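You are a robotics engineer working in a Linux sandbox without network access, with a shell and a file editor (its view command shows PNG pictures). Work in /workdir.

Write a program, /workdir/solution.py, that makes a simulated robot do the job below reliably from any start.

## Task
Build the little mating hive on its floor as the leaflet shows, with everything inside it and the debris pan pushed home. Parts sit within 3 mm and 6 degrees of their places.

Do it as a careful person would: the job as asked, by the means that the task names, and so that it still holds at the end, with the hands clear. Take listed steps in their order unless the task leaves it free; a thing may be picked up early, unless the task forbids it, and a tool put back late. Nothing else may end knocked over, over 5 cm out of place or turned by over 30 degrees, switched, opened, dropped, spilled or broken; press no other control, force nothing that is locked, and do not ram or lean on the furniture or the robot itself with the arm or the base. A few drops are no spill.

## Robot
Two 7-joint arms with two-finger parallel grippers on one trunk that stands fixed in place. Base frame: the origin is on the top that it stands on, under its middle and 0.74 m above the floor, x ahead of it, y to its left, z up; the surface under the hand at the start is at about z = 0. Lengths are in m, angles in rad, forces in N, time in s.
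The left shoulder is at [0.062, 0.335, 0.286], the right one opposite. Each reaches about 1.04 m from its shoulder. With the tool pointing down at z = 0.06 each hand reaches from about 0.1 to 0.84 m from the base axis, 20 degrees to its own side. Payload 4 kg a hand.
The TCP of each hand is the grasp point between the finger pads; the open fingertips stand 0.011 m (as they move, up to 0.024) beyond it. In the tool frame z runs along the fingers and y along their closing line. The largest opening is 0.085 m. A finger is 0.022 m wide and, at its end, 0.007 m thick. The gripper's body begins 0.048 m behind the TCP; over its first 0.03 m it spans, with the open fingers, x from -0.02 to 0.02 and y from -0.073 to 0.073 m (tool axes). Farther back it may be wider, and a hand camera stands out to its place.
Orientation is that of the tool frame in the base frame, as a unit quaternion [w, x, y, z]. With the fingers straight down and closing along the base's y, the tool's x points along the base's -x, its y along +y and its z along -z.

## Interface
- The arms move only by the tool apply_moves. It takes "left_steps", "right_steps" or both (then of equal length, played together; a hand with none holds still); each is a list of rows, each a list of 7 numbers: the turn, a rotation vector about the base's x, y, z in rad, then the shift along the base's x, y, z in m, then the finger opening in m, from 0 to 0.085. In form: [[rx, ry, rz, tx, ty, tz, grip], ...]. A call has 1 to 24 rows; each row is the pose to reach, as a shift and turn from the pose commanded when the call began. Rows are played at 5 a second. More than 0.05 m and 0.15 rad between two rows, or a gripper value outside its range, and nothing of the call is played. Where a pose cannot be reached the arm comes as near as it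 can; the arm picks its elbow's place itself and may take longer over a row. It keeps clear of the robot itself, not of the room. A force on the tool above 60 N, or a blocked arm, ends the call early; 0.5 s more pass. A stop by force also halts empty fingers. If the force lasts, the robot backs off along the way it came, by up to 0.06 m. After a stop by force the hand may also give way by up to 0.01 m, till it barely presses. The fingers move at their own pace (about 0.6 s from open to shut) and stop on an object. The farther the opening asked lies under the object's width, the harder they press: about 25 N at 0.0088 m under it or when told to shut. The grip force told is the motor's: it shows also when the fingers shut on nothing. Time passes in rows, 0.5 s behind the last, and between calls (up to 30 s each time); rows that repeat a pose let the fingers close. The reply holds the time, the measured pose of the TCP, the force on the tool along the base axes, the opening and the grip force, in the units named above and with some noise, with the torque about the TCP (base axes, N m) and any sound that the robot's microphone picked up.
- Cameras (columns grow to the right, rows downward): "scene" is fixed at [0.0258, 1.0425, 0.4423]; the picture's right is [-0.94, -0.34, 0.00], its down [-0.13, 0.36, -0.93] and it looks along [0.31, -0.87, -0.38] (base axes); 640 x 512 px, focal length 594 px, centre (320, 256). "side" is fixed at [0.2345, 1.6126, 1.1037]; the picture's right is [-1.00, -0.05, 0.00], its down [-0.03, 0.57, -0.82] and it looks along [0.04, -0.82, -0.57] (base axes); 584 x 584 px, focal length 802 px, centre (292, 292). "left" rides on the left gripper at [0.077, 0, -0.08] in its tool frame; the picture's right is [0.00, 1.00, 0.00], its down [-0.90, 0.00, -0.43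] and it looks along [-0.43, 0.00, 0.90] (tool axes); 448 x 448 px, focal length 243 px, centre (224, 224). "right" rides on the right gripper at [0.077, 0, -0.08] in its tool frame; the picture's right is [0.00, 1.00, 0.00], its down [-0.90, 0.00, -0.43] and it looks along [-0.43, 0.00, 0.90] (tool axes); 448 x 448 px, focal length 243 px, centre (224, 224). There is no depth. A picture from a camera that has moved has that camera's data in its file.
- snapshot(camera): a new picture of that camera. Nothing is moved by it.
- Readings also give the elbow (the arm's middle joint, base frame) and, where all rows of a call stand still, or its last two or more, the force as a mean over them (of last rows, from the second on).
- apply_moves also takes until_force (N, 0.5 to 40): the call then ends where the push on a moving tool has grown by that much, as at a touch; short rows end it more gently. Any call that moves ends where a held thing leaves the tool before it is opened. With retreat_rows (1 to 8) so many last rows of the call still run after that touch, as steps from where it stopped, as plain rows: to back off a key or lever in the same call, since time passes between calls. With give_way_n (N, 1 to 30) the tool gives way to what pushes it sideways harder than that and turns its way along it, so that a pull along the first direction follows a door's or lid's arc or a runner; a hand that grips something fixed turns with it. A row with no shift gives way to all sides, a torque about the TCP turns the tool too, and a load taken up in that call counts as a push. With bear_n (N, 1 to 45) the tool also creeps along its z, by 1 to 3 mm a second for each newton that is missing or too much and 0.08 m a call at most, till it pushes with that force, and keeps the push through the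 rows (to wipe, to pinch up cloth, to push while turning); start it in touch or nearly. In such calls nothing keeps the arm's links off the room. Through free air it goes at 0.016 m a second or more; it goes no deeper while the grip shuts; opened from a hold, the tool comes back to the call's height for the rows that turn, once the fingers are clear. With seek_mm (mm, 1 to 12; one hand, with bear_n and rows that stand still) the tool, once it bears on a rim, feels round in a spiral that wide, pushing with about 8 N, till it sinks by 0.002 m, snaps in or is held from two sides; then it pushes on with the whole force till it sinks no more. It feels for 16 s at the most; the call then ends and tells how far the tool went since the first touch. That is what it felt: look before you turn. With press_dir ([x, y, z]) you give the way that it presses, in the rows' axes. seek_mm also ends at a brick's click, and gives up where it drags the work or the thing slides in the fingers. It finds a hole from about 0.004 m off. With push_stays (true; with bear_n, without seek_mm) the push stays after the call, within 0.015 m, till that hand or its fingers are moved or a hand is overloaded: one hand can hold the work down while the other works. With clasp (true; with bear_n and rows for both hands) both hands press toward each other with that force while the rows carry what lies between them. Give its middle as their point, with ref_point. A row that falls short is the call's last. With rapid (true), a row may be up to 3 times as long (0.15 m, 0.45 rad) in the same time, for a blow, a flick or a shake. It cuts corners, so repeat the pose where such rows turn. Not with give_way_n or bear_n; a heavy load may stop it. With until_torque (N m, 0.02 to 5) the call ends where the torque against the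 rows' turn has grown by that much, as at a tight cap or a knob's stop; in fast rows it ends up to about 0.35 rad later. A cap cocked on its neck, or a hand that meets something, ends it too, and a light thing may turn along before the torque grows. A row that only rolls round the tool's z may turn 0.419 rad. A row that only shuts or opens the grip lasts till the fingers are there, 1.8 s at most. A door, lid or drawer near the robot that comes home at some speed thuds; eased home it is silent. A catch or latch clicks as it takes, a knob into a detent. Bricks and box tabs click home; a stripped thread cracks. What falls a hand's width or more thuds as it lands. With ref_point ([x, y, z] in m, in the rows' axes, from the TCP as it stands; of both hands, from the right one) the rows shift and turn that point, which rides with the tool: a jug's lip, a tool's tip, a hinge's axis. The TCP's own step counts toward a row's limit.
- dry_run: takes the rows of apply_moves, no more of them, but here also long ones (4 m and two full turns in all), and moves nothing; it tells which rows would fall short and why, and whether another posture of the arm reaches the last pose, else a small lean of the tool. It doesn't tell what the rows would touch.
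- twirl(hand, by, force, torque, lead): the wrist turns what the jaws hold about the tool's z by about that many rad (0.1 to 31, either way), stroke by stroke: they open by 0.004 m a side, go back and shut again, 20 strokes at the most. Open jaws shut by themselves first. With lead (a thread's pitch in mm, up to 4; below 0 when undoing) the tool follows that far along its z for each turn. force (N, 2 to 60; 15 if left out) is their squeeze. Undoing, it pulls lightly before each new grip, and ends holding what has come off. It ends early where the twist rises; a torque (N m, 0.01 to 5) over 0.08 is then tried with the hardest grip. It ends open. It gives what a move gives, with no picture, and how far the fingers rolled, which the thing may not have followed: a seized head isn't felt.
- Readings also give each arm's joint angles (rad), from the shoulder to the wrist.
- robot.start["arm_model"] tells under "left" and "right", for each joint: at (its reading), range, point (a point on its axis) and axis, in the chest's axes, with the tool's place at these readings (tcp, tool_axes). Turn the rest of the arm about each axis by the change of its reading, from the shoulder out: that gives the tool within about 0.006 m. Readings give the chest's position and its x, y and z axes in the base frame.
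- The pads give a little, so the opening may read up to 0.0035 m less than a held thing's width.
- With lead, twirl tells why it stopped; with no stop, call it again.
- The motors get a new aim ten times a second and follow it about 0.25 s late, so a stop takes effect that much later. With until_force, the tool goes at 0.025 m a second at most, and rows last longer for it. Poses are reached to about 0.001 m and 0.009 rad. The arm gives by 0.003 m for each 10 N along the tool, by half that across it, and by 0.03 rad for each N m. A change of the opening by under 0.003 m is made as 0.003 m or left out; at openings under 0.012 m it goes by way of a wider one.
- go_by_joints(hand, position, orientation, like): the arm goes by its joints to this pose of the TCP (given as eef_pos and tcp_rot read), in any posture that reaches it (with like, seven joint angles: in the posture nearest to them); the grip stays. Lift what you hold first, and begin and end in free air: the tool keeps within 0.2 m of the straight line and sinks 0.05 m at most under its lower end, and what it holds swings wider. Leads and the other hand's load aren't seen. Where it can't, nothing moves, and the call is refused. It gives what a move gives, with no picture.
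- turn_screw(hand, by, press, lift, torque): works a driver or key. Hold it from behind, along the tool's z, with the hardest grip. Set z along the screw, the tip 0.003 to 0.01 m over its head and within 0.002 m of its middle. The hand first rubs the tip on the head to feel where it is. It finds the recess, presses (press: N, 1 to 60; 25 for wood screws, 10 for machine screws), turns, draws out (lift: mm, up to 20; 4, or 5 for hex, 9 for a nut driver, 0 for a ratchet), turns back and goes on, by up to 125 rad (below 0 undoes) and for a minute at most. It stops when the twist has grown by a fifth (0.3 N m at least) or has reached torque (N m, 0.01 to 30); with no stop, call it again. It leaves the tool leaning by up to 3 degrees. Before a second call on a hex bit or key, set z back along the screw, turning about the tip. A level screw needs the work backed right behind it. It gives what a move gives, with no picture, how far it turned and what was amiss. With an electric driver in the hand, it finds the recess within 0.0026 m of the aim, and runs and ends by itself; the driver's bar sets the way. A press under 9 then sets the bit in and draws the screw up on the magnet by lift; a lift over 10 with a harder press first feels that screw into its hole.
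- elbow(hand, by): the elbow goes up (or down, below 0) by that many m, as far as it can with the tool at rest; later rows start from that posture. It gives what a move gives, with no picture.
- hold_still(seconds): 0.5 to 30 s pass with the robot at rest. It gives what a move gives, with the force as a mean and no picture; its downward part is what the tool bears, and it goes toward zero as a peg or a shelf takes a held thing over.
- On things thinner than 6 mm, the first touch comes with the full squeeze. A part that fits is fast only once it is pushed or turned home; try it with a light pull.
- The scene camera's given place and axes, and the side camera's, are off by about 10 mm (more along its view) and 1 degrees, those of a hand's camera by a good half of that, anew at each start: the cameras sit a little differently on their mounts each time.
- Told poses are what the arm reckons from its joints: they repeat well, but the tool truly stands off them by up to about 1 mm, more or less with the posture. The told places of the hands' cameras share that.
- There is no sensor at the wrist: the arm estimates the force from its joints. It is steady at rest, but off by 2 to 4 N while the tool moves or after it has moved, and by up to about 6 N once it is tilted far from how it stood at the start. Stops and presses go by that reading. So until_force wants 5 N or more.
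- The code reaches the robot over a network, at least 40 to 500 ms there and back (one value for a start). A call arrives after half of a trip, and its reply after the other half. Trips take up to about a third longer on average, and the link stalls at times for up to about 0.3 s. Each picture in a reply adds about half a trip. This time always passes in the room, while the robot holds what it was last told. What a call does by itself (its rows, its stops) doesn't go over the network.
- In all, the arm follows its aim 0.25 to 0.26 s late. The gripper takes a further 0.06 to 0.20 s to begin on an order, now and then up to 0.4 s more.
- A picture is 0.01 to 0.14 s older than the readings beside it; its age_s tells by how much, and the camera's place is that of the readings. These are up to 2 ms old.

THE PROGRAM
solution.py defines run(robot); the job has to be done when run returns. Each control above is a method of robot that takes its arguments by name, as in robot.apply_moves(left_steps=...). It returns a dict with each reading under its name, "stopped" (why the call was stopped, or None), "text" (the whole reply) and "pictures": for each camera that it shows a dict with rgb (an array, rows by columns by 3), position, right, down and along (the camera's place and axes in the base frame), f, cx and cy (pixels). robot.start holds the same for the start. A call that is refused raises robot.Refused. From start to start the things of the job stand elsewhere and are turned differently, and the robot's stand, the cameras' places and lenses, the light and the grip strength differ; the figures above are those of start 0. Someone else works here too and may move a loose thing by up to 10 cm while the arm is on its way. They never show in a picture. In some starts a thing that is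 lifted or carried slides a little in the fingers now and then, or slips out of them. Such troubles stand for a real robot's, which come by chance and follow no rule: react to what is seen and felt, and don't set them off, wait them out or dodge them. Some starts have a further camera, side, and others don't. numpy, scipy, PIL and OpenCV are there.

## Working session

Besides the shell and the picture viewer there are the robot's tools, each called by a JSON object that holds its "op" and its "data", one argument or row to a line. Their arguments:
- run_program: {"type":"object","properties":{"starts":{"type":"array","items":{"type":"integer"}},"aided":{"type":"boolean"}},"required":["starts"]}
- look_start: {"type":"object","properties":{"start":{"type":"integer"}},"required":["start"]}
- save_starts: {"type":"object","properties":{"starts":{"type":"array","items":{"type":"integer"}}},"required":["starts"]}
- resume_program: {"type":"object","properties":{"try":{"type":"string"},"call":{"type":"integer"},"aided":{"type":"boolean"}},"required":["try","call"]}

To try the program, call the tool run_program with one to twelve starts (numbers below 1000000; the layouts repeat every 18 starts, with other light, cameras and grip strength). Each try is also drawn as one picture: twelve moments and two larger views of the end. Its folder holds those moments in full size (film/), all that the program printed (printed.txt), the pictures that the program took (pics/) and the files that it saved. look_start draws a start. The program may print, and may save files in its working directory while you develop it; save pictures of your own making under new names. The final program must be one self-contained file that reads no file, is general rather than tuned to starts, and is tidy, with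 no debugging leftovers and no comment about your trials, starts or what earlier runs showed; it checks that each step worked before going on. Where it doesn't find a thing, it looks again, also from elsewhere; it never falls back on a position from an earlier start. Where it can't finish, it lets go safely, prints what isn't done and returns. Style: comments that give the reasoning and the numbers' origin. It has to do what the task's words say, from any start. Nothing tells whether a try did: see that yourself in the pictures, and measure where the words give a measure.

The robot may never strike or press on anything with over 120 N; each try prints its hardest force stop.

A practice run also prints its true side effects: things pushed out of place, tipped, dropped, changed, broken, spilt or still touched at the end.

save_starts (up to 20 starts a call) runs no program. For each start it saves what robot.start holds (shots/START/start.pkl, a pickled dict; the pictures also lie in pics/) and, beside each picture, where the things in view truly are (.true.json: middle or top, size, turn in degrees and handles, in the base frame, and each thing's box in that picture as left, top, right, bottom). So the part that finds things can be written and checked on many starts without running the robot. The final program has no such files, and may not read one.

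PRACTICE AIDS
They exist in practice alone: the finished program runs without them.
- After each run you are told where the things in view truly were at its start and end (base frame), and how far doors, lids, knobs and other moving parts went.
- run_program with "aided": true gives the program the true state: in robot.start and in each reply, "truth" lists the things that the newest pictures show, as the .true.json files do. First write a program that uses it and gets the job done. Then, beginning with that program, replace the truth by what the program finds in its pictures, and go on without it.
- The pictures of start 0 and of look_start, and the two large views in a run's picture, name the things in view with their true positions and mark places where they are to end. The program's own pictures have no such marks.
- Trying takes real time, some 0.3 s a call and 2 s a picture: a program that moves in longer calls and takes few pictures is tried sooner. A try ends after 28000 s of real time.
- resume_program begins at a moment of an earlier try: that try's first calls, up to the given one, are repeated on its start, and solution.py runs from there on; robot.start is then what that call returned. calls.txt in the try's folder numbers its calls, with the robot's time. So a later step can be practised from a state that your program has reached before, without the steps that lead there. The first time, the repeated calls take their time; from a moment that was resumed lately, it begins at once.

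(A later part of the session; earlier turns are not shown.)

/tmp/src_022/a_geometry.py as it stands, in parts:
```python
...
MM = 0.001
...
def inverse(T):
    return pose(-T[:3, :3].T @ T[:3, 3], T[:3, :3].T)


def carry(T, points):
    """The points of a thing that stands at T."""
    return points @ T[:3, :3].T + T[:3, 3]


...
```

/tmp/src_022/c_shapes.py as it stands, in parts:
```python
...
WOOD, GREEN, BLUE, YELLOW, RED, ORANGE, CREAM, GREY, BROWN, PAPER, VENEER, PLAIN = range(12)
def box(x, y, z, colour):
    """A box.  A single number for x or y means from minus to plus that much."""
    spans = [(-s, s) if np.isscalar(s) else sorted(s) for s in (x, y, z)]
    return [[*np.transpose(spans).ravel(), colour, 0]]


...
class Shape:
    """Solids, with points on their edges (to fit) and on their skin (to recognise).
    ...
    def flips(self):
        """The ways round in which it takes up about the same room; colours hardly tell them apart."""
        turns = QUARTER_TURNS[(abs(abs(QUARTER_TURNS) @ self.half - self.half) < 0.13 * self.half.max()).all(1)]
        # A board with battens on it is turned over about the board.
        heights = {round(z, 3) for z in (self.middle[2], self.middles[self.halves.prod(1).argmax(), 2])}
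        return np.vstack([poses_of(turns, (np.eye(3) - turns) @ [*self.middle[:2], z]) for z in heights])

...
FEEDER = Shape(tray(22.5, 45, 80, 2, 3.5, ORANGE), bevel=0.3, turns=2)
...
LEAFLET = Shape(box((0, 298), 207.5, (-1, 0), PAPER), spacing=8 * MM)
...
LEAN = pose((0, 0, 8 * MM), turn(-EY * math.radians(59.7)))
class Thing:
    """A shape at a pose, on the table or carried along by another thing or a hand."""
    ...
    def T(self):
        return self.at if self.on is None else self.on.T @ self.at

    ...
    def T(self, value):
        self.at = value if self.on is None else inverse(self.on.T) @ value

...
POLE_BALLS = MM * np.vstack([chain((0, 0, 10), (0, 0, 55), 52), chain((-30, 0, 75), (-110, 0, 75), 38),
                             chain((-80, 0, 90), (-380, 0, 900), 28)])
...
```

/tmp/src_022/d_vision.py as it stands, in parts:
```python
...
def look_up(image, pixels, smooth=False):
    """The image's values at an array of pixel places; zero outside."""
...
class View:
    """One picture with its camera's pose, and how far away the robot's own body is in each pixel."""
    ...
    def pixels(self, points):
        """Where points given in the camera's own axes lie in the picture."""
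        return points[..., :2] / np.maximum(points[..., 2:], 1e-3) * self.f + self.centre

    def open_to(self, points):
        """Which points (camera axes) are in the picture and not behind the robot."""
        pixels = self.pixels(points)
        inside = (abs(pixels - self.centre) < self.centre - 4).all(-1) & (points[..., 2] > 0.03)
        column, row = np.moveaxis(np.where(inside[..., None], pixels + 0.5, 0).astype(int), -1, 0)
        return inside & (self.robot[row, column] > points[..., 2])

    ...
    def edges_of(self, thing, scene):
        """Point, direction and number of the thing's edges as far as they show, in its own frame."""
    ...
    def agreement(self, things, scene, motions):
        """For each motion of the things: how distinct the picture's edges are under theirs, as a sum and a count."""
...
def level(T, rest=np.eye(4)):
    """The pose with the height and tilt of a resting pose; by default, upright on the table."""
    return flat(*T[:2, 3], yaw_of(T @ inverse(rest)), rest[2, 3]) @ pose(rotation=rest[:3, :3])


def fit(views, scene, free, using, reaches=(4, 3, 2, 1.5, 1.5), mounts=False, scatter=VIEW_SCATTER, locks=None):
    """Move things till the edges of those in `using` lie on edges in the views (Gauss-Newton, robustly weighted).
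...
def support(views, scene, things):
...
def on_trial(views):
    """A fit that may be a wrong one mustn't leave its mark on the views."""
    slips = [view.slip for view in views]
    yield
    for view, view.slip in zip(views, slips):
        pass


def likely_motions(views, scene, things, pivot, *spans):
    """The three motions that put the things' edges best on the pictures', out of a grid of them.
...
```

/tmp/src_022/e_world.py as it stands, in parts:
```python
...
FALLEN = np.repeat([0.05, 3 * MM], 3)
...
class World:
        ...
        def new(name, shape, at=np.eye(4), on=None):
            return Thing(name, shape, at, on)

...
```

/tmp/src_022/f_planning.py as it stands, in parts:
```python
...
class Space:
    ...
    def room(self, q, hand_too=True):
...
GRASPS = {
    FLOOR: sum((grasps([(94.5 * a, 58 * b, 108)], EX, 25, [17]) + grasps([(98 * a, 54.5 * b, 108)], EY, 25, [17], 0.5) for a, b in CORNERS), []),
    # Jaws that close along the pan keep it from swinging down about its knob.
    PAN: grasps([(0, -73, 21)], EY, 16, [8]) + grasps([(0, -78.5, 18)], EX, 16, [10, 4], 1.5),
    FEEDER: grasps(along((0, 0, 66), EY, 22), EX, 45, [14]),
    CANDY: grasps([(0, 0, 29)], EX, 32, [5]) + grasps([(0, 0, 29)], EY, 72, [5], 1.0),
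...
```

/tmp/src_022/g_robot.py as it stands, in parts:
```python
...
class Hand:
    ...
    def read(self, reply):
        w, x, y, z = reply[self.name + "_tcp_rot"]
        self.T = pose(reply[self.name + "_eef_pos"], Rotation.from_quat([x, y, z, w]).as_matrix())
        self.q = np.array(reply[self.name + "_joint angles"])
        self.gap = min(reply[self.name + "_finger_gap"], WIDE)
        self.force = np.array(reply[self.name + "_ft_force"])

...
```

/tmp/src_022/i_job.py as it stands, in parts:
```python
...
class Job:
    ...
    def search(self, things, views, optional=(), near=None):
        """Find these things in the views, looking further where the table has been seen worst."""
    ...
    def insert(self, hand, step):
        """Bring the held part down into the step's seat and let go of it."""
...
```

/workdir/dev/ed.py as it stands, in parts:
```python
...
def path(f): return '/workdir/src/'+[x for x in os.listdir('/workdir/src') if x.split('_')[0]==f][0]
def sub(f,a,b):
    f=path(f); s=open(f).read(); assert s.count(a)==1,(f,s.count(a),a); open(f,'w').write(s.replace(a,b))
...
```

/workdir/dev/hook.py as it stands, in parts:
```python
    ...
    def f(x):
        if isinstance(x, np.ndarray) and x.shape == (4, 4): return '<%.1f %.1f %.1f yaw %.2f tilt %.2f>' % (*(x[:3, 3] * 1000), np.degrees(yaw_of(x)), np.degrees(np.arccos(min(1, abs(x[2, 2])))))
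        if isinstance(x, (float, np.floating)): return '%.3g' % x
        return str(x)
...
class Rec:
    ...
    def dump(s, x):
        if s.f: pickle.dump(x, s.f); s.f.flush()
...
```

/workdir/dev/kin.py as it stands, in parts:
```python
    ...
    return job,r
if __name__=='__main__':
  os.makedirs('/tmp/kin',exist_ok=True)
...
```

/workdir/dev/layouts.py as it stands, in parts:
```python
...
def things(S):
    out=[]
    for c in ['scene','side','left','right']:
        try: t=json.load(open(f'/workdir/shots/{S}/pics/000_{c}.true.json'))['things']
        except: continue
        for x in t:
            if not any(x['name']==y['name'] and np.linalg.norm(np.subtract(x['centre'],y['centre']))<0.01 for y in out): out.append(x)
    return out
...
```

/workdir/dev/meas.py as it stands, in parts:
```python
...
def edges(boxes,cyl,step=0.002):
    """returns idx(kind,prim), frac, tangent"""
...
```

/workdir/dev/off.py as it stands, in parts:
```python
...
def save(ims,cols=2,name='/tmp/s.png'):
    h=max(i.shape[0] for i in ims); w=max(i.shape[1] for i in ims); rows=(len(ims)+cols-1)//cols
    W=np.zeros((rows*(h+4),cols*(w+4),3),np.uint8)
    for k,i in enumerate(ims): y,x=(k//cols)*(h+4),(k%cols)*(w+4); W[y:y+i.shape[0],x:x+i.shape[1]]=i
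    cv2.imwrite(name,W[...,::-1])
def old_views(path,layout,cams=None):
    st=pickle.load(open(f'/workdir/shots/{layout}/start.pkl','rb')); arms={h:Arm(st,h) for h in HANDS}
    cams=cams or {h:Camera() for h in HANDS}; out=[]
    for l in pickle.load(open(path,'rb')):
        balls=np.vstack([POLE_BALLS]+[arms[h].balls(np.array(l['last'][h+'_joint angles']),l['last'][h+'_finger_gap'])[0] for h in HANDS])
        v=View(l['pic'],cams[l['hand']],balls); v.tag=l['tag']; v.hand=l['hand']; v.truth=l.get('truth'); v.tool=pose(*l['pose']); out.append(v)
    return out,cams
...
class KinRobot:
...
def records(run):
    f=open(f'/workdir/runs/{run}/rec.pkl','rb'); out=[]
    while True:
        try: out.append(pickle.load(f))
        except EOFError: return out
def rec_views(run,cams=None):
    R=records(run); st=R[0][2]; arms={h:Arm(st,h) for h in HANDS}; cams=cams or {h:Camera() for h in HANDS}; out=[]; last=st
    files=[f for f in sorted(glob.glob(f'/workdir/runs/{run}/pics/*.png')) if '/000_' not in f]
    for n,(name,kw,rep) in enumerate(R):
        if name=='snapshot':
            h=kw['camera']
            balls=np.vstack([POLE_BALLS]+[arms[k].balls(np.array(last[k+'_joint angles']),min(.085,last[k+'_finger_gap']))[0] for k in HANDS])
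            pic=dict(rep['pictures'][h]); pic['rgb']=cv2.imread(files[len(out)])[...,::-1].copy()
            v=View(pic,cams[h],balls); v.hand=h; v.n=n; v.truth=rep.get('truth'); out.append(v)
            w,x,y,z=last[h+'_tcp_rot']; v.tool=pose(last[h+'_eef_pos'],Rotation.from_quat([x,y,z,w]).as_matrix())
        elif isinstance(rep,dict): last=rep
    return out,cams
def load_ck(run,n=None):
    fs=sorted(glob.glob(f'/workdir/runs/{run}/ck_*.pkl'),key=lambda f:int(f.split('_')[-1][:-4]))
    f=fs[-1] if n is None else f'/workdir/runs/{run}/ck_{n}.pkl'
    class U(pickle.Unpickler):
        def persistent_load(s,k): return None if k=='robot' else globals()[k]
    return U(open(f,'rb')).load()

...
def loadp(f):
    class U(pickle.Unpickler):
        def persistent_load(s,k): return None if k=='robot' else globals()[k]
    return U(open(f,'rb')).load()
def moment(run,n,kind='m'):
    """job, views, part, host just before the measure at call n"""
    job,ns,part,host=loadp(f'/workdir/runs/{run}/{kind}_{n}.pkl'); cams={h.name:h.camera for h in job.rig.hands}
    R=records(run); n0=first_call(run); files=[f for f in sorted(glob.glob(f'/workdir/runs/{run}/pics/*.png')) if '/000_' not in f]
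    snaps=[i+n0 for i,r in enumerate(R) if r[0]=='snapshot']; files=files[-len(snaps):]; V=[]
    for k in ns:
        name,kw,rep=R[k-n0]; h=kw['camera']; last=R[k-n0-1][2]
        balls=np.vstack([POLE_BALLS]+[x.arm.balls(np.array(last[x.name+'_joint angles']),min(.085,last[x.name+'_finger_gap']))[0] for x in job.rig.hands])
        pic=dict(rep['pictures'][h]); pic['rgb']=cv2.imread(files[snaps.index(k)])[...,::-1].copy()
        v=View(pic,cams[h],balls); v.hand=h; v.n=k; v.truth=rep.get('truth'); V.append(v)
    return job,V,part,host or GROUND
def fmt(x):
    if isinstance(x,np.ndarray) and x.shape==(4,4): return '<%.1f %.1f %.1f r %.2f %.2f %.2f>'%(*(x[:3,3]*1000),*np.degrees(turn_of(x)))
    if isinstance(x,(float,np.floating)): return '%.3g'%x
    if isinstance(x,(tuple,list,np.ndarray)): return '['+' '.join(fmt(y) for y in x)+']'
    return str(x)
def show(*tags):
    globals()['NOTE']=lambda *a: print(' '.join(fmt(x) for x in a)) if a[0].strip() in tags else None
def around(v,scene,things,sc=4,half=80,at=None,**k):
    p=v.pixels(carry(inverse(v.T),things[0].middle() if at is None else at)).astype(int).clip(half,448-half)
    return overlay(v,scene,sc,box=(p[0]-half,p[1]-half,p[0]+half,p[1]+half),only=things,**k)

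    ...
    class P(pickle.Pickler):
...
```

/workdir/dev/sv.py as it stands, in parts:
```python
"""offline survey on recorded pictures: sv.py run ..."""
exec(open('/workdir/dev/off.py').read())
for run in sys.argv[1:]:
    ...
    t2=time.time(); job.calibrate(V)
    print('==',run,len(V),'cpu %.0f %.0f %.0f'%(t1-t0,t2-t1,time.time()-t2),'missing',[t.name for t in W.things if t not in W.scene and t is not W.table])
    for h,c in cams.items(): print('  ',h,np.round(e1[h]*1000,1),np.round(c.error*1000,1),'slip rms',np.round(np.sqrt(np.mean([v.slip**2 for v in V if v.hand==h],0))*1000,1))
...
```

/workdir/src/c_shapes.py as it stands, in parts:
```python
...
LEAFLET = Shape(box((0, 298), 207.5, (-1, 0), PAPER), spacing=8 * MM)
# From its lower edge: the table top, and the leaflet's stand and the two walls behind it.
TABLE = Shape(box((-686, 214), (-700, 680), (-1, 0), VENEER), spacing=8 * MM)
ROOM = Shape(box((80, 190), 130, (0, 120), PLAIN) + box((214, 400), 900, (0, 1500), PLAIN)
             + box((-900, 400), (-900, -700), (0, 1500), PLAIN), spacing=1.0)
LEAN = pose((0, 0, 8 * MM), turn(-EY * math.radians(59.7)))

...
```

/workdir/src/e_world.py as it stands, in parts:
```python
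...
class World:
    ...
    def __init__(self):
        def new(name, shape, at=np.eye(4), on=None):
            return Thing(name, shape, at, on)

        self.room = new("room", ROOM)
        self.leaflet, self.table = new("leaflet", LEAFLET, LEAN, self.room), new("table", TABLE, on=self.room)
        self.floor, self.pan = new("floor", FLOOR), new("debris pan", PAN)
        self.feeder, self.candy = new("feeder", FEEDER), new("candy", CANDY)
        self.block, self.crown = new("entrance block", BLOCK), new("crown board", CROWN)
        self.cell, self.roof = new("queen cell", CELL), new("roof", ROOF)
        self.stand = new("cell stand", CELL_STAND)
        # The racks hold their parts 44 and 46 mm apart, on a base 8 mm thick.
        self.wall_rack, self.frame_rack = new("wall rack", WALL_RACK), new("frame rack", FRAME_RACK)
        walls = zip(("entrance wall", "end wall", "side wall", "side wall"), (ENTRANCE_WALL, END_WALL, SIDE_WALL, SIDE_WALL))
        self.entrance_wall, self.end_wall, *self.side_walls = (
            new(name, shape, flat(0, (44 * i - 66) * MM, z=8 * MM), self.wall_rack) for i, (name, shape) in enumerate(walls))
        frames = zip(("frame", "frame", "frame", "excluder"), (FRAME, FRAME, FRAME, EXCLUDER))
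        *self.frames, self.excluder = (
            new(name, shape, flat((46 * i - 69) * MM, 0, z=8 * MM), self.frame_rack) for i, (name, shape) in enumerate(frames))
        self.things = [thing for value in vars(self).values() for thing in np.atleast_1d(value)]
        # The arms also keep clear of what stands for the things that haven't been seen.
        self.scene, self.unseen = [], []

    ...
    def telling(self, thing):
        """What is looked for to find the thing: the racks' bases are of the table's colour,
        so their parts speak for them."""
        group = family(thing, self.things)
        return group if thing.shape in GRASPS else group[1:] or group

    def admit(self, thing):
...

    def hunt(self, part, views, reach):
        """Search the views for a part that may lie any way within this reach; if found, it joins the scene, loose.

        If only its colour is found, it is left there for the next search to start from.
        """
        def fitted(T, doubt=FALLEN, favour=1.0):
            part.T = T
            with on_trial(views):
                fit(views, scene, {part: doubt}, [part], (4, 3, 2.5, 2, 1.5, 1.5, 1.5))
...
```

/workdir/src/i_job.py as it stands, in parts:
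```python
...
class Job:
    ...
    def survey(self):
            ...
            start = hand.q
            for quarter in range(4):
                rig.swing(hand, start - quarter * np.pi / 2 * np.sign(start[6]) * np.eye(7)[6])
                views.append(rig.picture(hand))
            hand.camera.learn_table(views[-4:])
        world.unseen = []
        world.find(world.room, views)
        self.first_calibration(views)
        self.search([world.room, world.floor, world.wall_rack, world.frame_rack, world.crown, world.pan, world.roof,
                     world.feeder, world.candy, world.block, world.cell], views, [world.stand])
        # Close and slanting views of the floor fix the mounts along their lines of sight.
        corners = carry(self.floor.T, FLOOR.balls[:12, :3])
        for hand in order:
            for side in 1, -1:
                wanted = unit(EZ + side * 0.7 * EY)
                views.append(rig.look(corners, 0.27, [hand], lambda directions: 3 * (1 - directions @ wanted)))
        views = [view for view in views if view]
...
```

View /tmp/s.png

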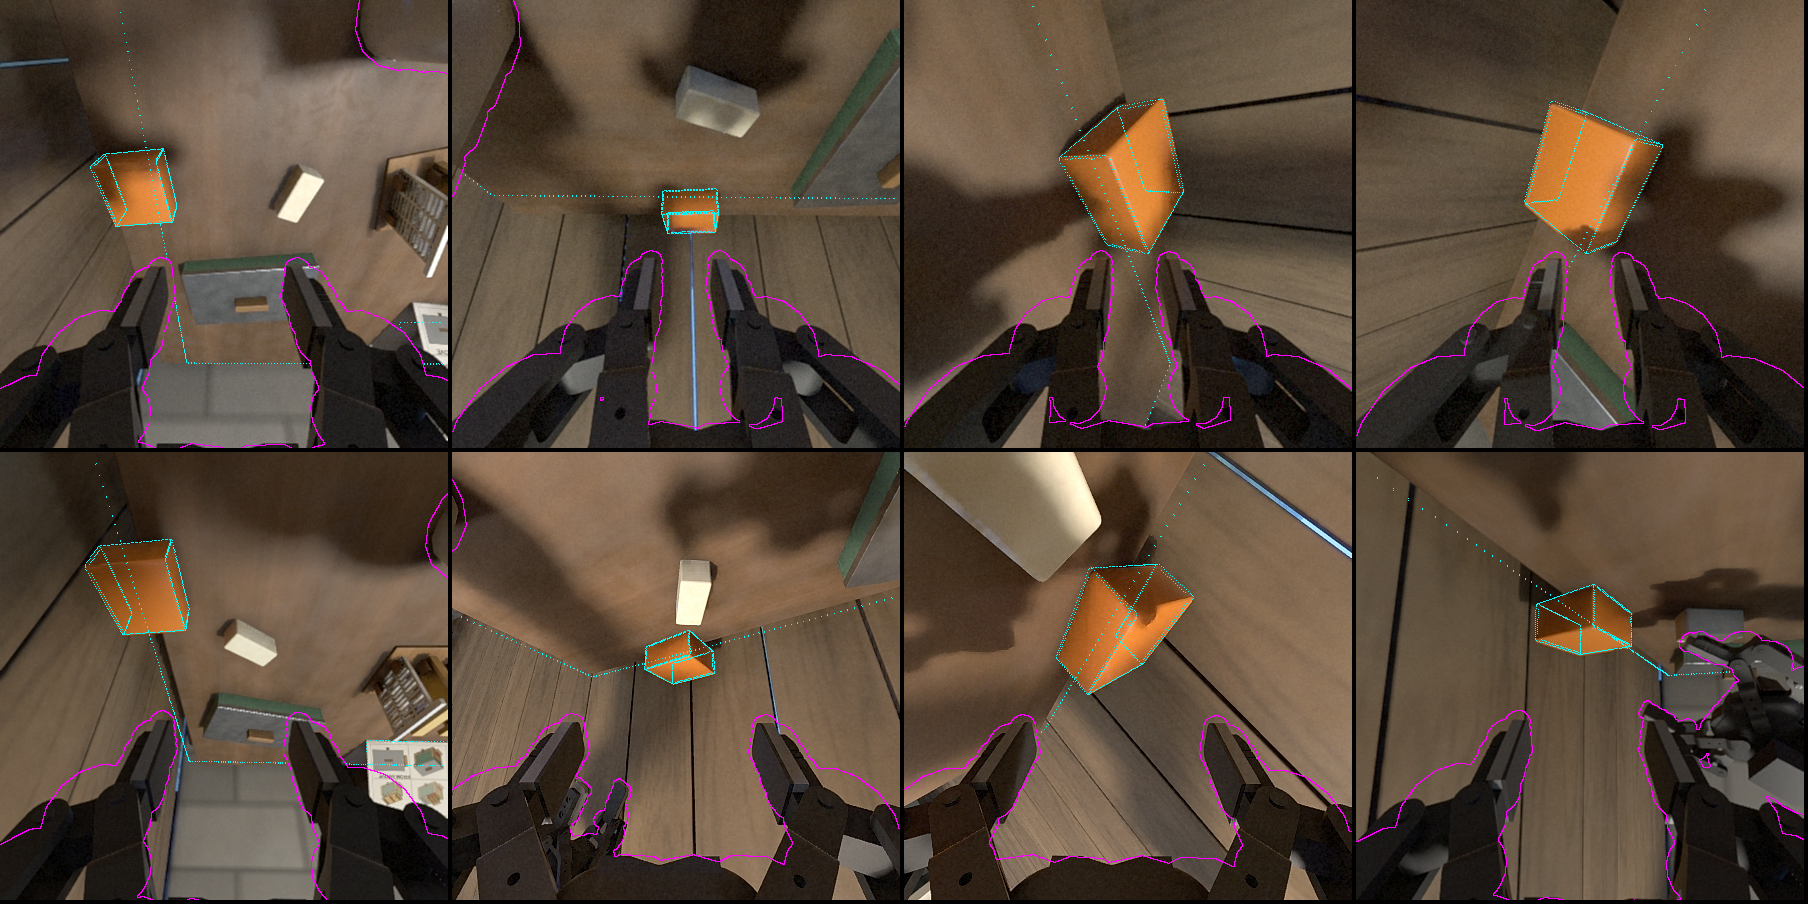

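```bash
cd /workdir; cat dev/sv.py; cat > /tmp/a.py <<'E'
exec(open('/workdir/dev/off.py').read())
def survey_views(run):
    fs=sorted(glob.glob(f'/workdir/runs/{run}/ck_*.pkl'),key=lambda f:int(f.split('_')[-1][:-4])); job=loadp(fs[0]); n=int(fs[0].split('_')[-1][:-4])
    cams={h.name:h.camera for h in job.rig.hands}; R=records(run); files=[f for f in sorted(glob.glob(f'/workdir/runs/{run}/pics/*.png')) if '/000_' not in f]; V=[]
    for i,(name,kw,rep) in enumerate(R[:n+1]):
        if name=='snapshot':
            last=R[i-1][2]; h=kw['camera']
            balls=np.vstack([POLE_BALLS]+[x.arm.balls(np.array(last[x.name+'_joint angles']),min(.085,last[x.name+'_finger_gap']))[0] for x in job.rig.hands])
            pic=dict(rep['pictures'][h]); pic['rgb']=cv2.imread(files[len(V)])[...,::-1].copy(); V.append(View(pic,cams[h],balls))
    return job,V
if __name__=='__main__':
  ims=[]
  for run in '022_start0 022_start1 022_start2 021_start3 019_start4 022_start5 022_start6 021_start7 022_start9 021_start11 022_start13 022_start17'.split():
    job,V=survey_views(run); W=job.world
    a=np.arange(-.8,.35,.004); b=np.arange(.85,-.85,-.004); P=np.stack(np.broadcast_arrays(a[::-1,None],b[None],0.),-1)
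    tot=np.zeros(P.shape); ws=np.zeros(P.shape[:2])+1e-9
    for v in V:
        p=carry(inverse(v.T)@W.room.T,P); w=v.open_to(p)/(p**2).sum(-1)**3
        tot+=w[...,None]*look_up(v.rgb,v.pixels(p)); ws+=w
    im=(255*(tot/ws[...,None]/255)**.6).astype(np.uint8).copy()
    for y in .68,-.7: im[::6,int((.85-y)/.004)]=(0,255,255)
    for x in .214,-.686: im[int((.35-x)/.004),::6]=(0,255,255)
    cv2.putText(im,run[9:]+' %.0f %.0f'%tuple(W.room.T[:2,3]*1000),(150,20),0,.6,(255,255,0),1); ims.append(im)
  save(ims,4)
E
cp /tmp/a.py /tmp/svv.py; python3 /tmp/a.py 2>&1 | tail -5
```

```text
"""offline survey on recorded pictures: sv.py run ..."""
exec(open('/workdir/dev/off.py').read())
for run in sys.argv[1:]:
    L=int(run.split('start')[1]); t0=time.time()
    job=Job(FakeRobot(pickle.load(open(f'/workdir/shots/{L%18}/start.pkl','rb')))); W=job.world; cams={h.name:h.camera for h in job.rig.hands}
    if os.path.exists(f'/workdir/runs/{run}/rec.pkl'): V,_=rec_views(run,cams); V=[v for v in V if v.n<=int(min(int(f.split('_')[-1][:-4]) for f in glob.glob(f'/workdir/runs/{run}/ck_*.pkl')))]
    else: V=pic_views(run,cams)[:12]
    for h,c in cams.items(): c.learn_table([v for v in V[:8] if v.hand==h])
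    W.find(W.room,V[:8]); job.first_calibration(V[:8]); e1={h:c.error.copy() for h,c in cams.items()}; t1=time.time()
    for t in [W.room,W.floor,W.wall_rack,W.frame_rack,W.crown,W.pan,W.roof,W.feeder,W.candy,W.block,W.cell,W.stand]:
        if t not in W.scene: W.find(t,V[:-4])
    t2=time.time(); job.calibrate(V)
    print('==',run,len(V),'cpu %.0f %.0f %.0f'%(t1-t0,t2-t1,time.time()-t2),'missing',[t.name for t in W.things if t not in W.scene and t is not W.table])
    for h,c in cams.items(): print('  ',h,np.round(e1[h]*1000,1),np.round(c.error*1000,1),'slip rms',np.round(np.sqrt(np.mean([v.slip**2 for v in V if v.hand==h],0))*1000,1))
    print('   sup',[round(support([v],W.scene,[W.floor]).edges,2) for v in V])
    tr=from_truth(true_things(L%18)); o=''
    for t in W.scene:
        c=[x for x in tr if x.shape is t.shape]
        if c and t.on is None:
            x=min(c,key=lambda x:np.linalg.norm(x.middle()-t.middle())); o+=' %s %.1f,%.1f (%.2f)'%(t.name.split()[-1][:5],*((t.middle()-x.middle())[:2]*1000),W.confirm(t,V,False))
    print('  ',o,flush=True)
```

View /tmp/s.png

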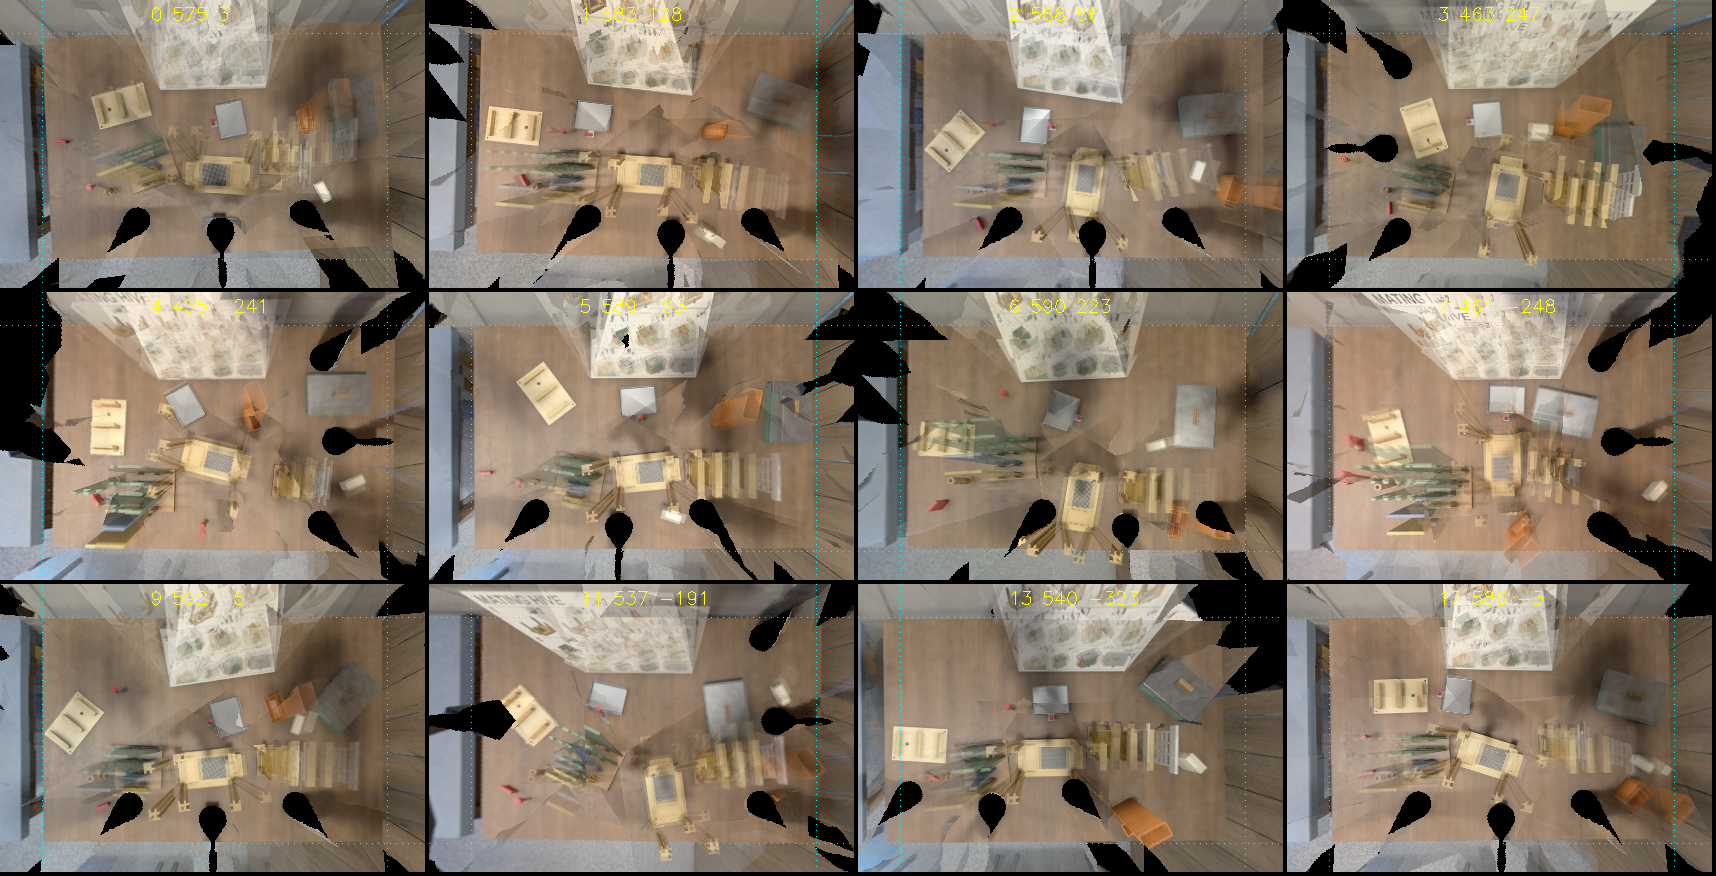

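```bash
cd /workdir; cat dev/ed.py; python3 - <<'E'
import sys; sys.path.insert(0,'dev')
from ed import *
sub('c','''# From its lower edge: the table top, and the leaflet's stand and the two walls behind it.
TABLE = Shape(box((-686, 214), (-700, 680), (-1, 0), VENEER), spacing=8 * MM)
ROOM = Shape(box((80, 190), 130, (0, 120), PLAIN) + box((214, 400), 900, (0, 1500), PLAIN)
             + box((-900, 400), (-900, -700), (0, 1500), PLAIN), spacing=1.0)
''','''# From about its lower edge: its stand, the table top, and the two walls behind that.
EASEL = Shape(box((80, 190), 130, (0, 120), PLAIN), spacing=1.0)
TABLE = Shape(box((-686, 214), (-680, 680), (-1, 0), VENEER), spacing=8 * MM)
ROOM = Shape(box((214, 400), 900, (0, 1500), PLAIN) + box((-900, 400), (-900, -690), (0, 1500), PLAIN), spacing=1.0)
''')
sub('e','''        self.floor, self.pan =''','''        self.easel = new("easel", EASEL, on=self.room)
        self.floor, self.pan =''')
sub('e','''        return group if thing.shape in GRASPS else group[1:] or group
''','''        return group if thing.shape in GRASPS else [member for member in group[1:] if member is not self.easel] or group
''')
sub('e','''    def hunt(self, part, views, reach):''','''    def square_room(self, views):
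        """The leaflet stands up to 0.1 m off the table's middle and a little askew: so when
        the two have been found together, each is fitted by itself."""
        poses = []
        for thing in self.table, self.leaflet:
            motions = likely_motions(views, self.scene, [thing], self.room.T, 0, 0, np.arange(-0.12, 0.12, 0.012),
                                     np.arange(-42, 43, 6) * MM, np.arange(-132, 133, 6) * MM, 0)
            poses.append([*motions, np.eye(4)][0] @ level(self.room.T))
        self.room.T, self.easel.T = poses
        self.leaflet.T = self.easel.T @ LEAN

    def hunt(self, part, views, reach):''')
E
cat > /tmp/a.py <<'E'
__name__='x'
exec(open('/tmp/svv.py').read())
ims=[]
for run in '022_start0 022_start1 022_start2 021_start3 019_start4 022_start5 022_start6 021_start7 022_start9 021_start11 022_start13 022_start17'.split():
    job,V=survey_views(run); W=job.world; W.easel=Thing('easel',EASEL,np.eye(4),W.room); was=W.room.T; t0=time.time()
    W.square_room(V); t1=time.time()-t0
    prof=[]
    for sh in [Shape(box((-686,214),(y-2000,y),(-1,0),VENEER),spacing=8*MM) for y in np.arange(-720,-650,5)]:
        t=Thing('x',sh,W.room.T); sh.edges=sh.edges[(abs(sh.edges[:,3])>.9)&(sh.edges[:,1]>-1)]; a=sum(v.agreement([t],[x for x in W.scene if x is not W.room],np.eye(4)[None]) for v in V if len(v.edges_of(t,[])))
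        prof.append(int(a[0,0]/(a[1,0]+1)*50))
    print(run,fmt(inverse(was)@W.room.T),fmt(W.easel.at),'%.2f %.2f %.0fs'%(support(V,W.scene,[W.table]).edges,support(V,W.scene,[W.leaflet]).edges,t1),prof,flush=True)
    a=np.arange(-.8,.35,.004); b=np.arange(.85,-.85,-.004); P=np.stack(np.broadcast_arrays(a[::-1,None],b[None],0.),-1)
    tot=np.zeros(P.shape); ws=np.zeros(P.shape[:2])+1e-9
    for v in V:
        p=carry(inverse(v.T)@W.room.T,P); w=v.open_to(p)/(p**2).sum(-1)**3
        tot+=w[...,None]*look_up(v.rgb,v.pixels(p)); ws+=w
    im=(255*(tot/ws[...,None]/255)**.6).astype(np.uint8).copy()
    for y in .68,-.68: im[::6,int((.85-y)/.004)]=(0,255,255)
    for x in .214,-.686: im[int((.35-x)/.004),::6]=(0,255,255)
    for p in carry(W.leaflet.at,LEAFLET.edges[:,:3]):
        if p[2]<.012: im[int((.35-p[0])/.004),int((.85-p[1])/.004)]=(255,0,0)
    ims.append(im)
save(ims,4)
E
python3 /tmp/a.py 2>&1 | tail -14
```

```text
import os
def path(f): return '/workdir/src/'+[x for x in os.listdir('/workdir/src') if x.split('_')[0]==f][0]
def sub(f,a,b):
    f=path(f); s=open(f).read(); assert s.count(a)==1,(f,s.count(a),a); open(f,'w').write(s.replace(a,b))
def cut(f,a,b,new):
    """replace from a up to (not including) b"""
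    f=path(f); s=open(f).read(); assert s.count(a)==1,(f,s.count(a),a); i=s.index(a); j=s.index(b,i+1) if b else len(s); open(f,'w').write(s[:i]+new+s[j:])
022_start0 <22.0 -2.0 -0.9 r -0.26 0.19 2.98> <-32.1 -0.3 -0.1 r 0.01 0.01 -1.83> 0.69 0.81 10s [7, 9, 9, 8, 4, 3, 4, 9, 39, 47, 17, 9, 7, 8]
022_start1 <10.0 -28.0 -1.4 r 0.07 0.32 -1.15> <-22.6 31.6 -0.2 r 0.03 -0.01 -4.58> 0.62 0.68 8s [5, 5, 4, 4, 4, 5, 9, 25, 63, 28, 7, 8, 11, 16]
022_start2 <6.0 -90.0 -0.9 r -0.11 0.21 -0.23> <-44.4 87.8 0.0 r 0.03 0.01 -7.10> 0.72 0.64 8s [3, 4, 5, 4, 4, 5, 5, 14, 40, 31, 10, 6, 6, 6]
021_start3 <2.0 10.0 -0.4 r -0.24 -0.01 -0.46> <-5.9 -12.0 -0.0 r 0.00 -0.00 0.92> 0.71 0.78 9s [13, 8, 7, 3, 3, 4, 6, 9, 22, 36, 29, 22, 13, 14]
019_start4 <4.0 -46.0 0.7 r 0.03 -0.01 -0.69> <-4.6 45.9 -0.0 r 0.00 0.00 1.60> 0.76 0.65 9s [3, 4, 5, 3, 4, 4, 5, 27, 49, 27, 8, 6, 8, 8]
022_start5 <8.0 -6.0 0.0 r -0.19 0.04 0.23> <-6.0 2.0 0.0 r 0.00 0.00 -0.46> 0.71 0.70 9s [7, 5, 3, 4, 4, 3, 2, 5, 19, 48, 37, 17, 12, 15]
022_start6 <6.0 -22.0 0.5 r -0.22 -0.01 -0.46> <-10.1 7.9 0.0 r 0.00 -0.01 3.44> 0.73 0.74 8s [7, 5, 5, 4, 4, 5, 8, 16, 42, 33, 9, 7, 7, 11]
021_start7 <-0.0 -12.0 0.7 r -0.16 -0.14 -0.23> <0.1 -22.0 -0.1 r 0.00 -0.00 1.15> 0.77 0.75 9s [3, 3, 3, 3, 4, 4, 4, 7, 33, 47, 19, 9, 7, 10]
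022_start9 <4.0 2.0 -0.4 r -0.24 0.14 -0.00> <-38.0 -36.0 -0.2 r -0.02 -0.03 6.65> 0.68 0.64 9s [5, 4, 4, 4, 3, 3, 5, 9, 26, 40, 16, 9, 9, 9]
021_start11 <8.0 -36.0 0.0 r 0.03 -0.02 -0.92> <-14.7 41.8 -0.0 r 0.00 0.00 0.46> 0.58 0.75 8s [6, 5, 7, 5, 5, 5, 15, 35, 41, 19, 11, 10, 10, 10]
022_start13 <4.0 70.0 -1.4 r -0.10 0.22 0.69> <-6.8 -69.9 -0.1 r 0.00 0.00 -0.46> 0.68 0.74 7s [4, 4, 3, 4, 3, 4, 5, 12, 32, 40, 21, 11, 11, 13]
022_start17 <10.0 2.0 0.1 r -0.17 0.02 0.69> <-8.0 -3.9 -0.0 r 0.00 0.00 -1.38> 0.80 0.79 8s [5, 5, 6, 5, 4, 5, 5, 12, 37, 38, 11, 8, 8, 10]
```

View /tmp/s.png

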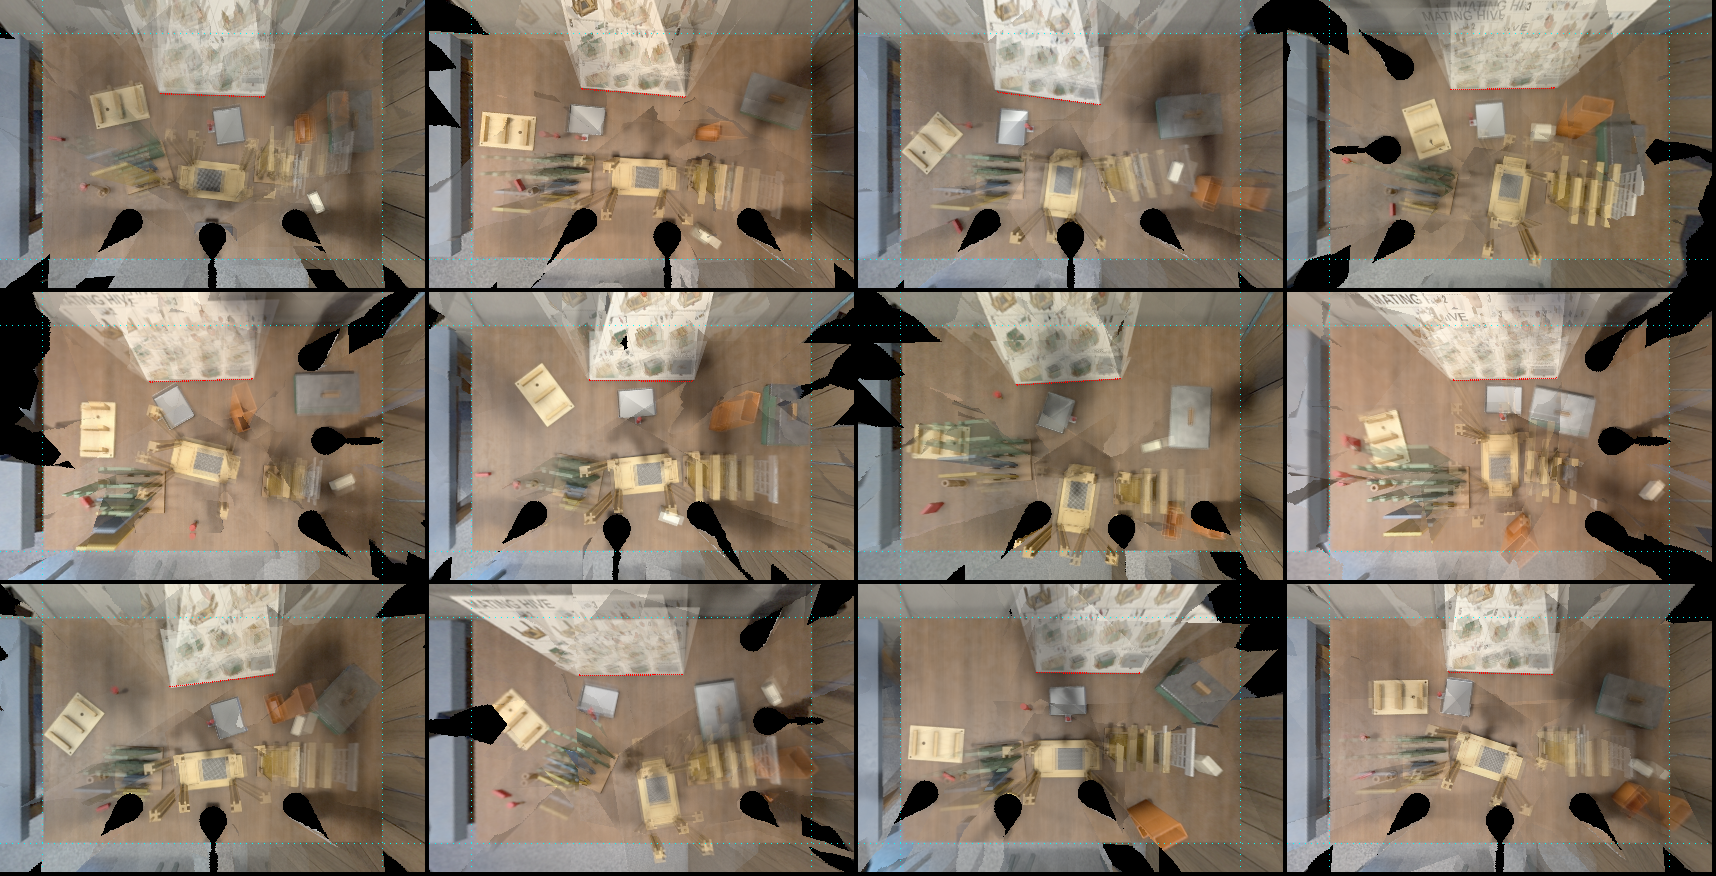

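```bash
cd /workdir; python3 - <<'E'
import sys; sys.path.insert(0,'dev')
from ed import *
sub('e','np.arange(-0.12, 0.12, 0.012)','np.arange(-0.18, 0.18, 0.012)')
sub('e','np.arange(-42, 43, 6) * MM, np.arange(-132','np.arange(-54, 43, 6) * MM, np.arange(-132')
sub('i','''        self.search([world.room, world.floor,''','''        self.search([world.room], views)
        world.square_room(views)
        self.search([world.floor,''')
sub('c','(-680, 680), (-1, 0), VENEER','(-678, 680), (-1, 0), VENEER')
E
cat > /tmp/a.py <<'E'
__name__='x'
exec(open('/tmp/svv.py').read())
for run in '022_start0 022_start1 022_start2 021_start3 019_start4 022_start5 022_start6 021_start7 022_start9 021_start11 022_start13 022_start17'.split():
    job,V=survey_views(run); W=job.world; W.easel=Thing('easel',EASEL,np.eye(4),W.room); was=W.room.T; t0=time.time(); sc=W.scene; W.scene=[W.room,W.leaflet,W.floor]
    W.square_room(V[:8]); t1=time.time()-t0; W.scene=sc
    out=[]
    for wall in 0,1:
      prof=[]; ds=np.arange(0,120,10)
      for d in ds:
        u=np.arange(-.6,.15,.003) if wall==0 else np.r_[np.arange(-.6,-.3,.003),np.arange(.3,.6,.003)]; z=np.arange(.02,.25,.01)
        P=np.stack(np.broadcast_arrays(*((u[None],-.678-d*MM) if wall==0 else (.214+d*MM,u[None])),z[:,None]),-1)
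        ims=[]
        for v in V:
            p=carry(inverse(v.T)@W.room.T,P); ok=v.open_to(p); g=look_up(v.shades[...,2].copy(),v.pixels(p)); g=(g-cv2.blur(g,(15,1))).clip(-.3,.3)*(cv2.erode(np.uint8(ok),np.ones((1,17)))>0); ims.append(g)
        ims=np.array(ims); prof.append(((ims.sum(0)**2).sum()-(ims**2).sum()))
      out.append((int(ds[np.argmax(prof)]),round(max(prof))))
    print(run,fmt(inverse(was)@W.room.T),fmt(W.easel.at),'%.0fs'%t1,out,flush=True)
E
python3 /tmp/a.py 2>&1 | tail -14
```

```text
022_start0 <22.0 -4.0 -0.9 r -0.26 0.19 2.98> <-32.0 1.7 -0.1 r 0.00 0.01 -1.38> 12s [(70, 16), (40, 4)]
022_start1 <10.0 -30.0 -1.4 r 0.07 0.32 -1.15> <-22.7 33.6 -0.2 r 0.03 -0.01 -4.58> 11s [(20, 11), (0, 4)]
022_start2 <6.0 -90.0 -0.9 r -0.11 0.21 -0.23> <-44.4 89.8 0.0 r 0.03 0.02 -8.02> 12s [(70, 5), (50, 1)]
021_start3 <2.0 8.0 -0.4 r -0.24 -0.01 -0.23> <-6.0 -10.0 -0.0 r 0.00 -0.00 0.69> 11s [(10, 0), (0, 2)]
019_start4 <4.0 -48.0 0.7 r 0.03 -0.01 -0.69> <-4.6 47.9 -0.0 r 0.00 0.00 1.60> 11s [(20, 0), (40, 16)]
022_start5 <8.0 -8.0 0.0 r -0.19 0.04 0.23> <-6.0 4.0 0.0 r 0.00 0.00 -0.46> 12s [(80, 8), (100, 0)]
022_start6 <6.0 -24.0 0.5 r -0.22 -0.01 -0.46> <-10.1 9.9 0.0 r 0.00 -0.01 3.44> 12s [(70, 38), (0, 10)]
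021_start7 <-0.0 -14.0 0.7 r -0.16 -0.14 -0.46> <0.2 -20.0 -0.1 r 0.00 -0.00 1.38> 12s [(50, 2), (30, 2)]
022_start9 <4.0 2.0 -0.4 r -0.24 0.14 0.23> <-40.1 -35.8 -0.2 r -0.02 -0.03 7.79> 12s [(70, 4), (80, 1)]
021_start11 <8.0 -40.0 0.0 r 0.03 -0.02 -0.92> <-14.7 45.8 -0.0 r 0.00 0.00 0.69> 13s [(10, 6), (30, 13)]
022_start13 <4.0 70.0 -1.4 r -0.10 0.22 0.92> <-7.1 -69.9 -0.1 r 0.00 0.00 -0.69> 12s [(0, 0), (90, 13)]
022_start17 <10.0 0.0 0.1 r -0.17 0.02 0.69> <-8.0 -1.9 -0.0 r 0.00 0.00 -1.38> 13s [(50, 0), (40, 1)]
```

```bash
cd /workdir; python3 - <<'E'
import sys; sys.path.insert(0,'dev')
from ed import *
sub('c','''ROOM = Shape(box((214, 400), 900, (0, 1500), PLAIN) + box((-900, 400), (-900, -690), (0, 1500), PLAIN), spacing=1.0)''','''ROOM = Shape(box((234, 400), 900, (0, 1500), PLAIN) + box((-900, 400), (-900, -728), (0, 1500), PLAIN), spacing=1.0)''')
s=open('dev/off.py').read()
s=s.replace('''def moment(run,n,kind='m'):
    """job, views, part, host just before the measure at call n"""
    job,ns,part,host=loadp(f'/workdir/runs/{run}/{kind}_{n}.pkl');''','''def survey_views(run):
    fs=sorted(glob.glob(f'/workdir/runs/{run}/ck_*.pkl'),key=lambda f:int(f.split('_')[-1][:-4])); job=loadp(fs[0]); n=int(fs[0].split('_')[-1][:-4])
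    cams={h.name:h.camera for h in job.rig.hands}; R=records(run); files=[f for f in sorted(glob.glob(f'/workdir/runs/{run}/pics/*.png')) if '/000_' not in f]; V=[]
    for i,(name,kw,rep) in enumerate(R[:n+1]):
        if name=='snapshot':
            last=R[i-1][2]; h=kw['camera']
            balls=np.vstack([POLE_BALLS]+[x.arm.balls(np.array(last[x.name+'_joint angles']),min(.085,last[x.name+'_finger_gap']))[0] for x in job.rig.hands])
            pic=dict(rep['pictures'][h]); pic['rgb']=cv2.imread(files[len(V)])[...,::-1].copy(); V.append(View(pic,cams[h],balls))
    return job,V
def upgrade(job,run):
    W=job.world
    if hasattr(W,'easel'): return job
    W.easel=Thing('easel',EASEL,np.eye(4),W.room); W.things.append(W.easel); W.scene.append(W.easel); f=f'/tmp/room_{run}.pkl'
    if not os.path.exists(f):
        j,V=survey_views(run); j.world.easel=Thing('easel',EASEL,np.eye(4),j.world.room); j.world.square_room(V); pickle.dump((j.world.room.T,j.world.easel.at),open(f,'wb'))
    W.room.T,W.easel.at=pickle.load(open(f,'rb')); W.leaflet.at=W.easel.at@LEAN
    return job
def moment(run,n,kind='m'):
    """job, views, part, host just before the measure at call n"""
    job,ns,part,host=loadp(f'/workdir/runs/{run}/{kind}_{n}.pkl'); upgrade(job,run);''')
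open('dev/off.py','w').write(s)
E
cat > /tmp/a.py <<'E'
exec(open('/workdir/dev/off.py').read())
show('hunt'); ims=[]
for run,n in ('022_start2',226),('022_start17',88):
    job,V,part,_=moment(run,n,'h'); W=job.world
    W.hunt(part,V,0.06); T0=part.T; print(fmt(T0))
    for F in FEEDER.flips[:: 1]:
        part.T=T0@F
        with on_trial(V):
            fit(V,W.scene,{part:FALLEN},[part],(4,3,2.5,2,1.5,1.5,1.5)); s=support(V,W.scene,[part])
        print('  ',fmt(part.T[:3,2]),fmt(s),'merit %.0f'%((s.edges-.4)*s.length*s.colours))
    part.T=T0
    ims+=[around(v,W.scene,[part],3,75) for v in V]
save(ims,4)
E
python3 /tmp/a.py 2>&1 | tail -40
```

```text
hunt feeder <255.2 -665.2 22.7 r -73.47 66.56 73.38> [0.763 0.763 0.99 3.05e+03]
<255.2 -665.2 22.7 r -73.47 66.56 73.38>
   [0.0991 -0.995 0.0103] [0.821 0.821 0.989 2252] merit 939
   [0.0991 -0.995 0.0103] [0.821 0.821 0.989 2252] merit 939
   [-0.0985 0.995 -0.0051] [0.768 0.768 0.989 3050] merit 1109
   [-0.0985 0.995 -0.0051] [0.768 0.768 0.99 3050] merit 1110
   [0.996 0.0938 -0.00153] [0.288 0.288 0.955 2336] merit -249
   [-0.995 -0.0984 -0.00231] [0.327 0.327 0.956 2520] merit -175
   [-0.995 -0.0984 -0.00231] [0.327 0.327 0.958 2520] merit -176
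   [0.996 0.0938 -0.00153] [0.288 0.288 0.957 2336] merit -249
hunt feeder <133.9 -716.5 22.7 r -73.21 66.68 73.14> [0.811 0.811 0.996 3.04e+03]
<133.9 -716.5 22.7 r -73.21 66.68 73.14>
   [0.0925 -0.996 0.00629] [0.828 0.828 0.995 2282] merit 971
   [0.0925 -0.996 0.00629] [0.828 0.828 0.995 2282] merit 971
   [-0.0931 0.996 -0.00182] [0.808 0.808 0.996 3040] merit 1235
   [-0.0931 0.996 -0.00182] [0.808 0.808 0.996 3040] merit 1235
   [0.998 0.0554 -0.0166] [0.5 0.5 0.984 2656] merit 263
   [-0.993 -0.121 -0.018] [0.494 0.494 0.981 2678] merit 246
   [-0.993 -0.121 -0.018] [0.494 0.494 0.98 2678] merit 246
   [0.998 0.0554 -0.0166] [0.5 0.5 0.985 2656] merit 263
```

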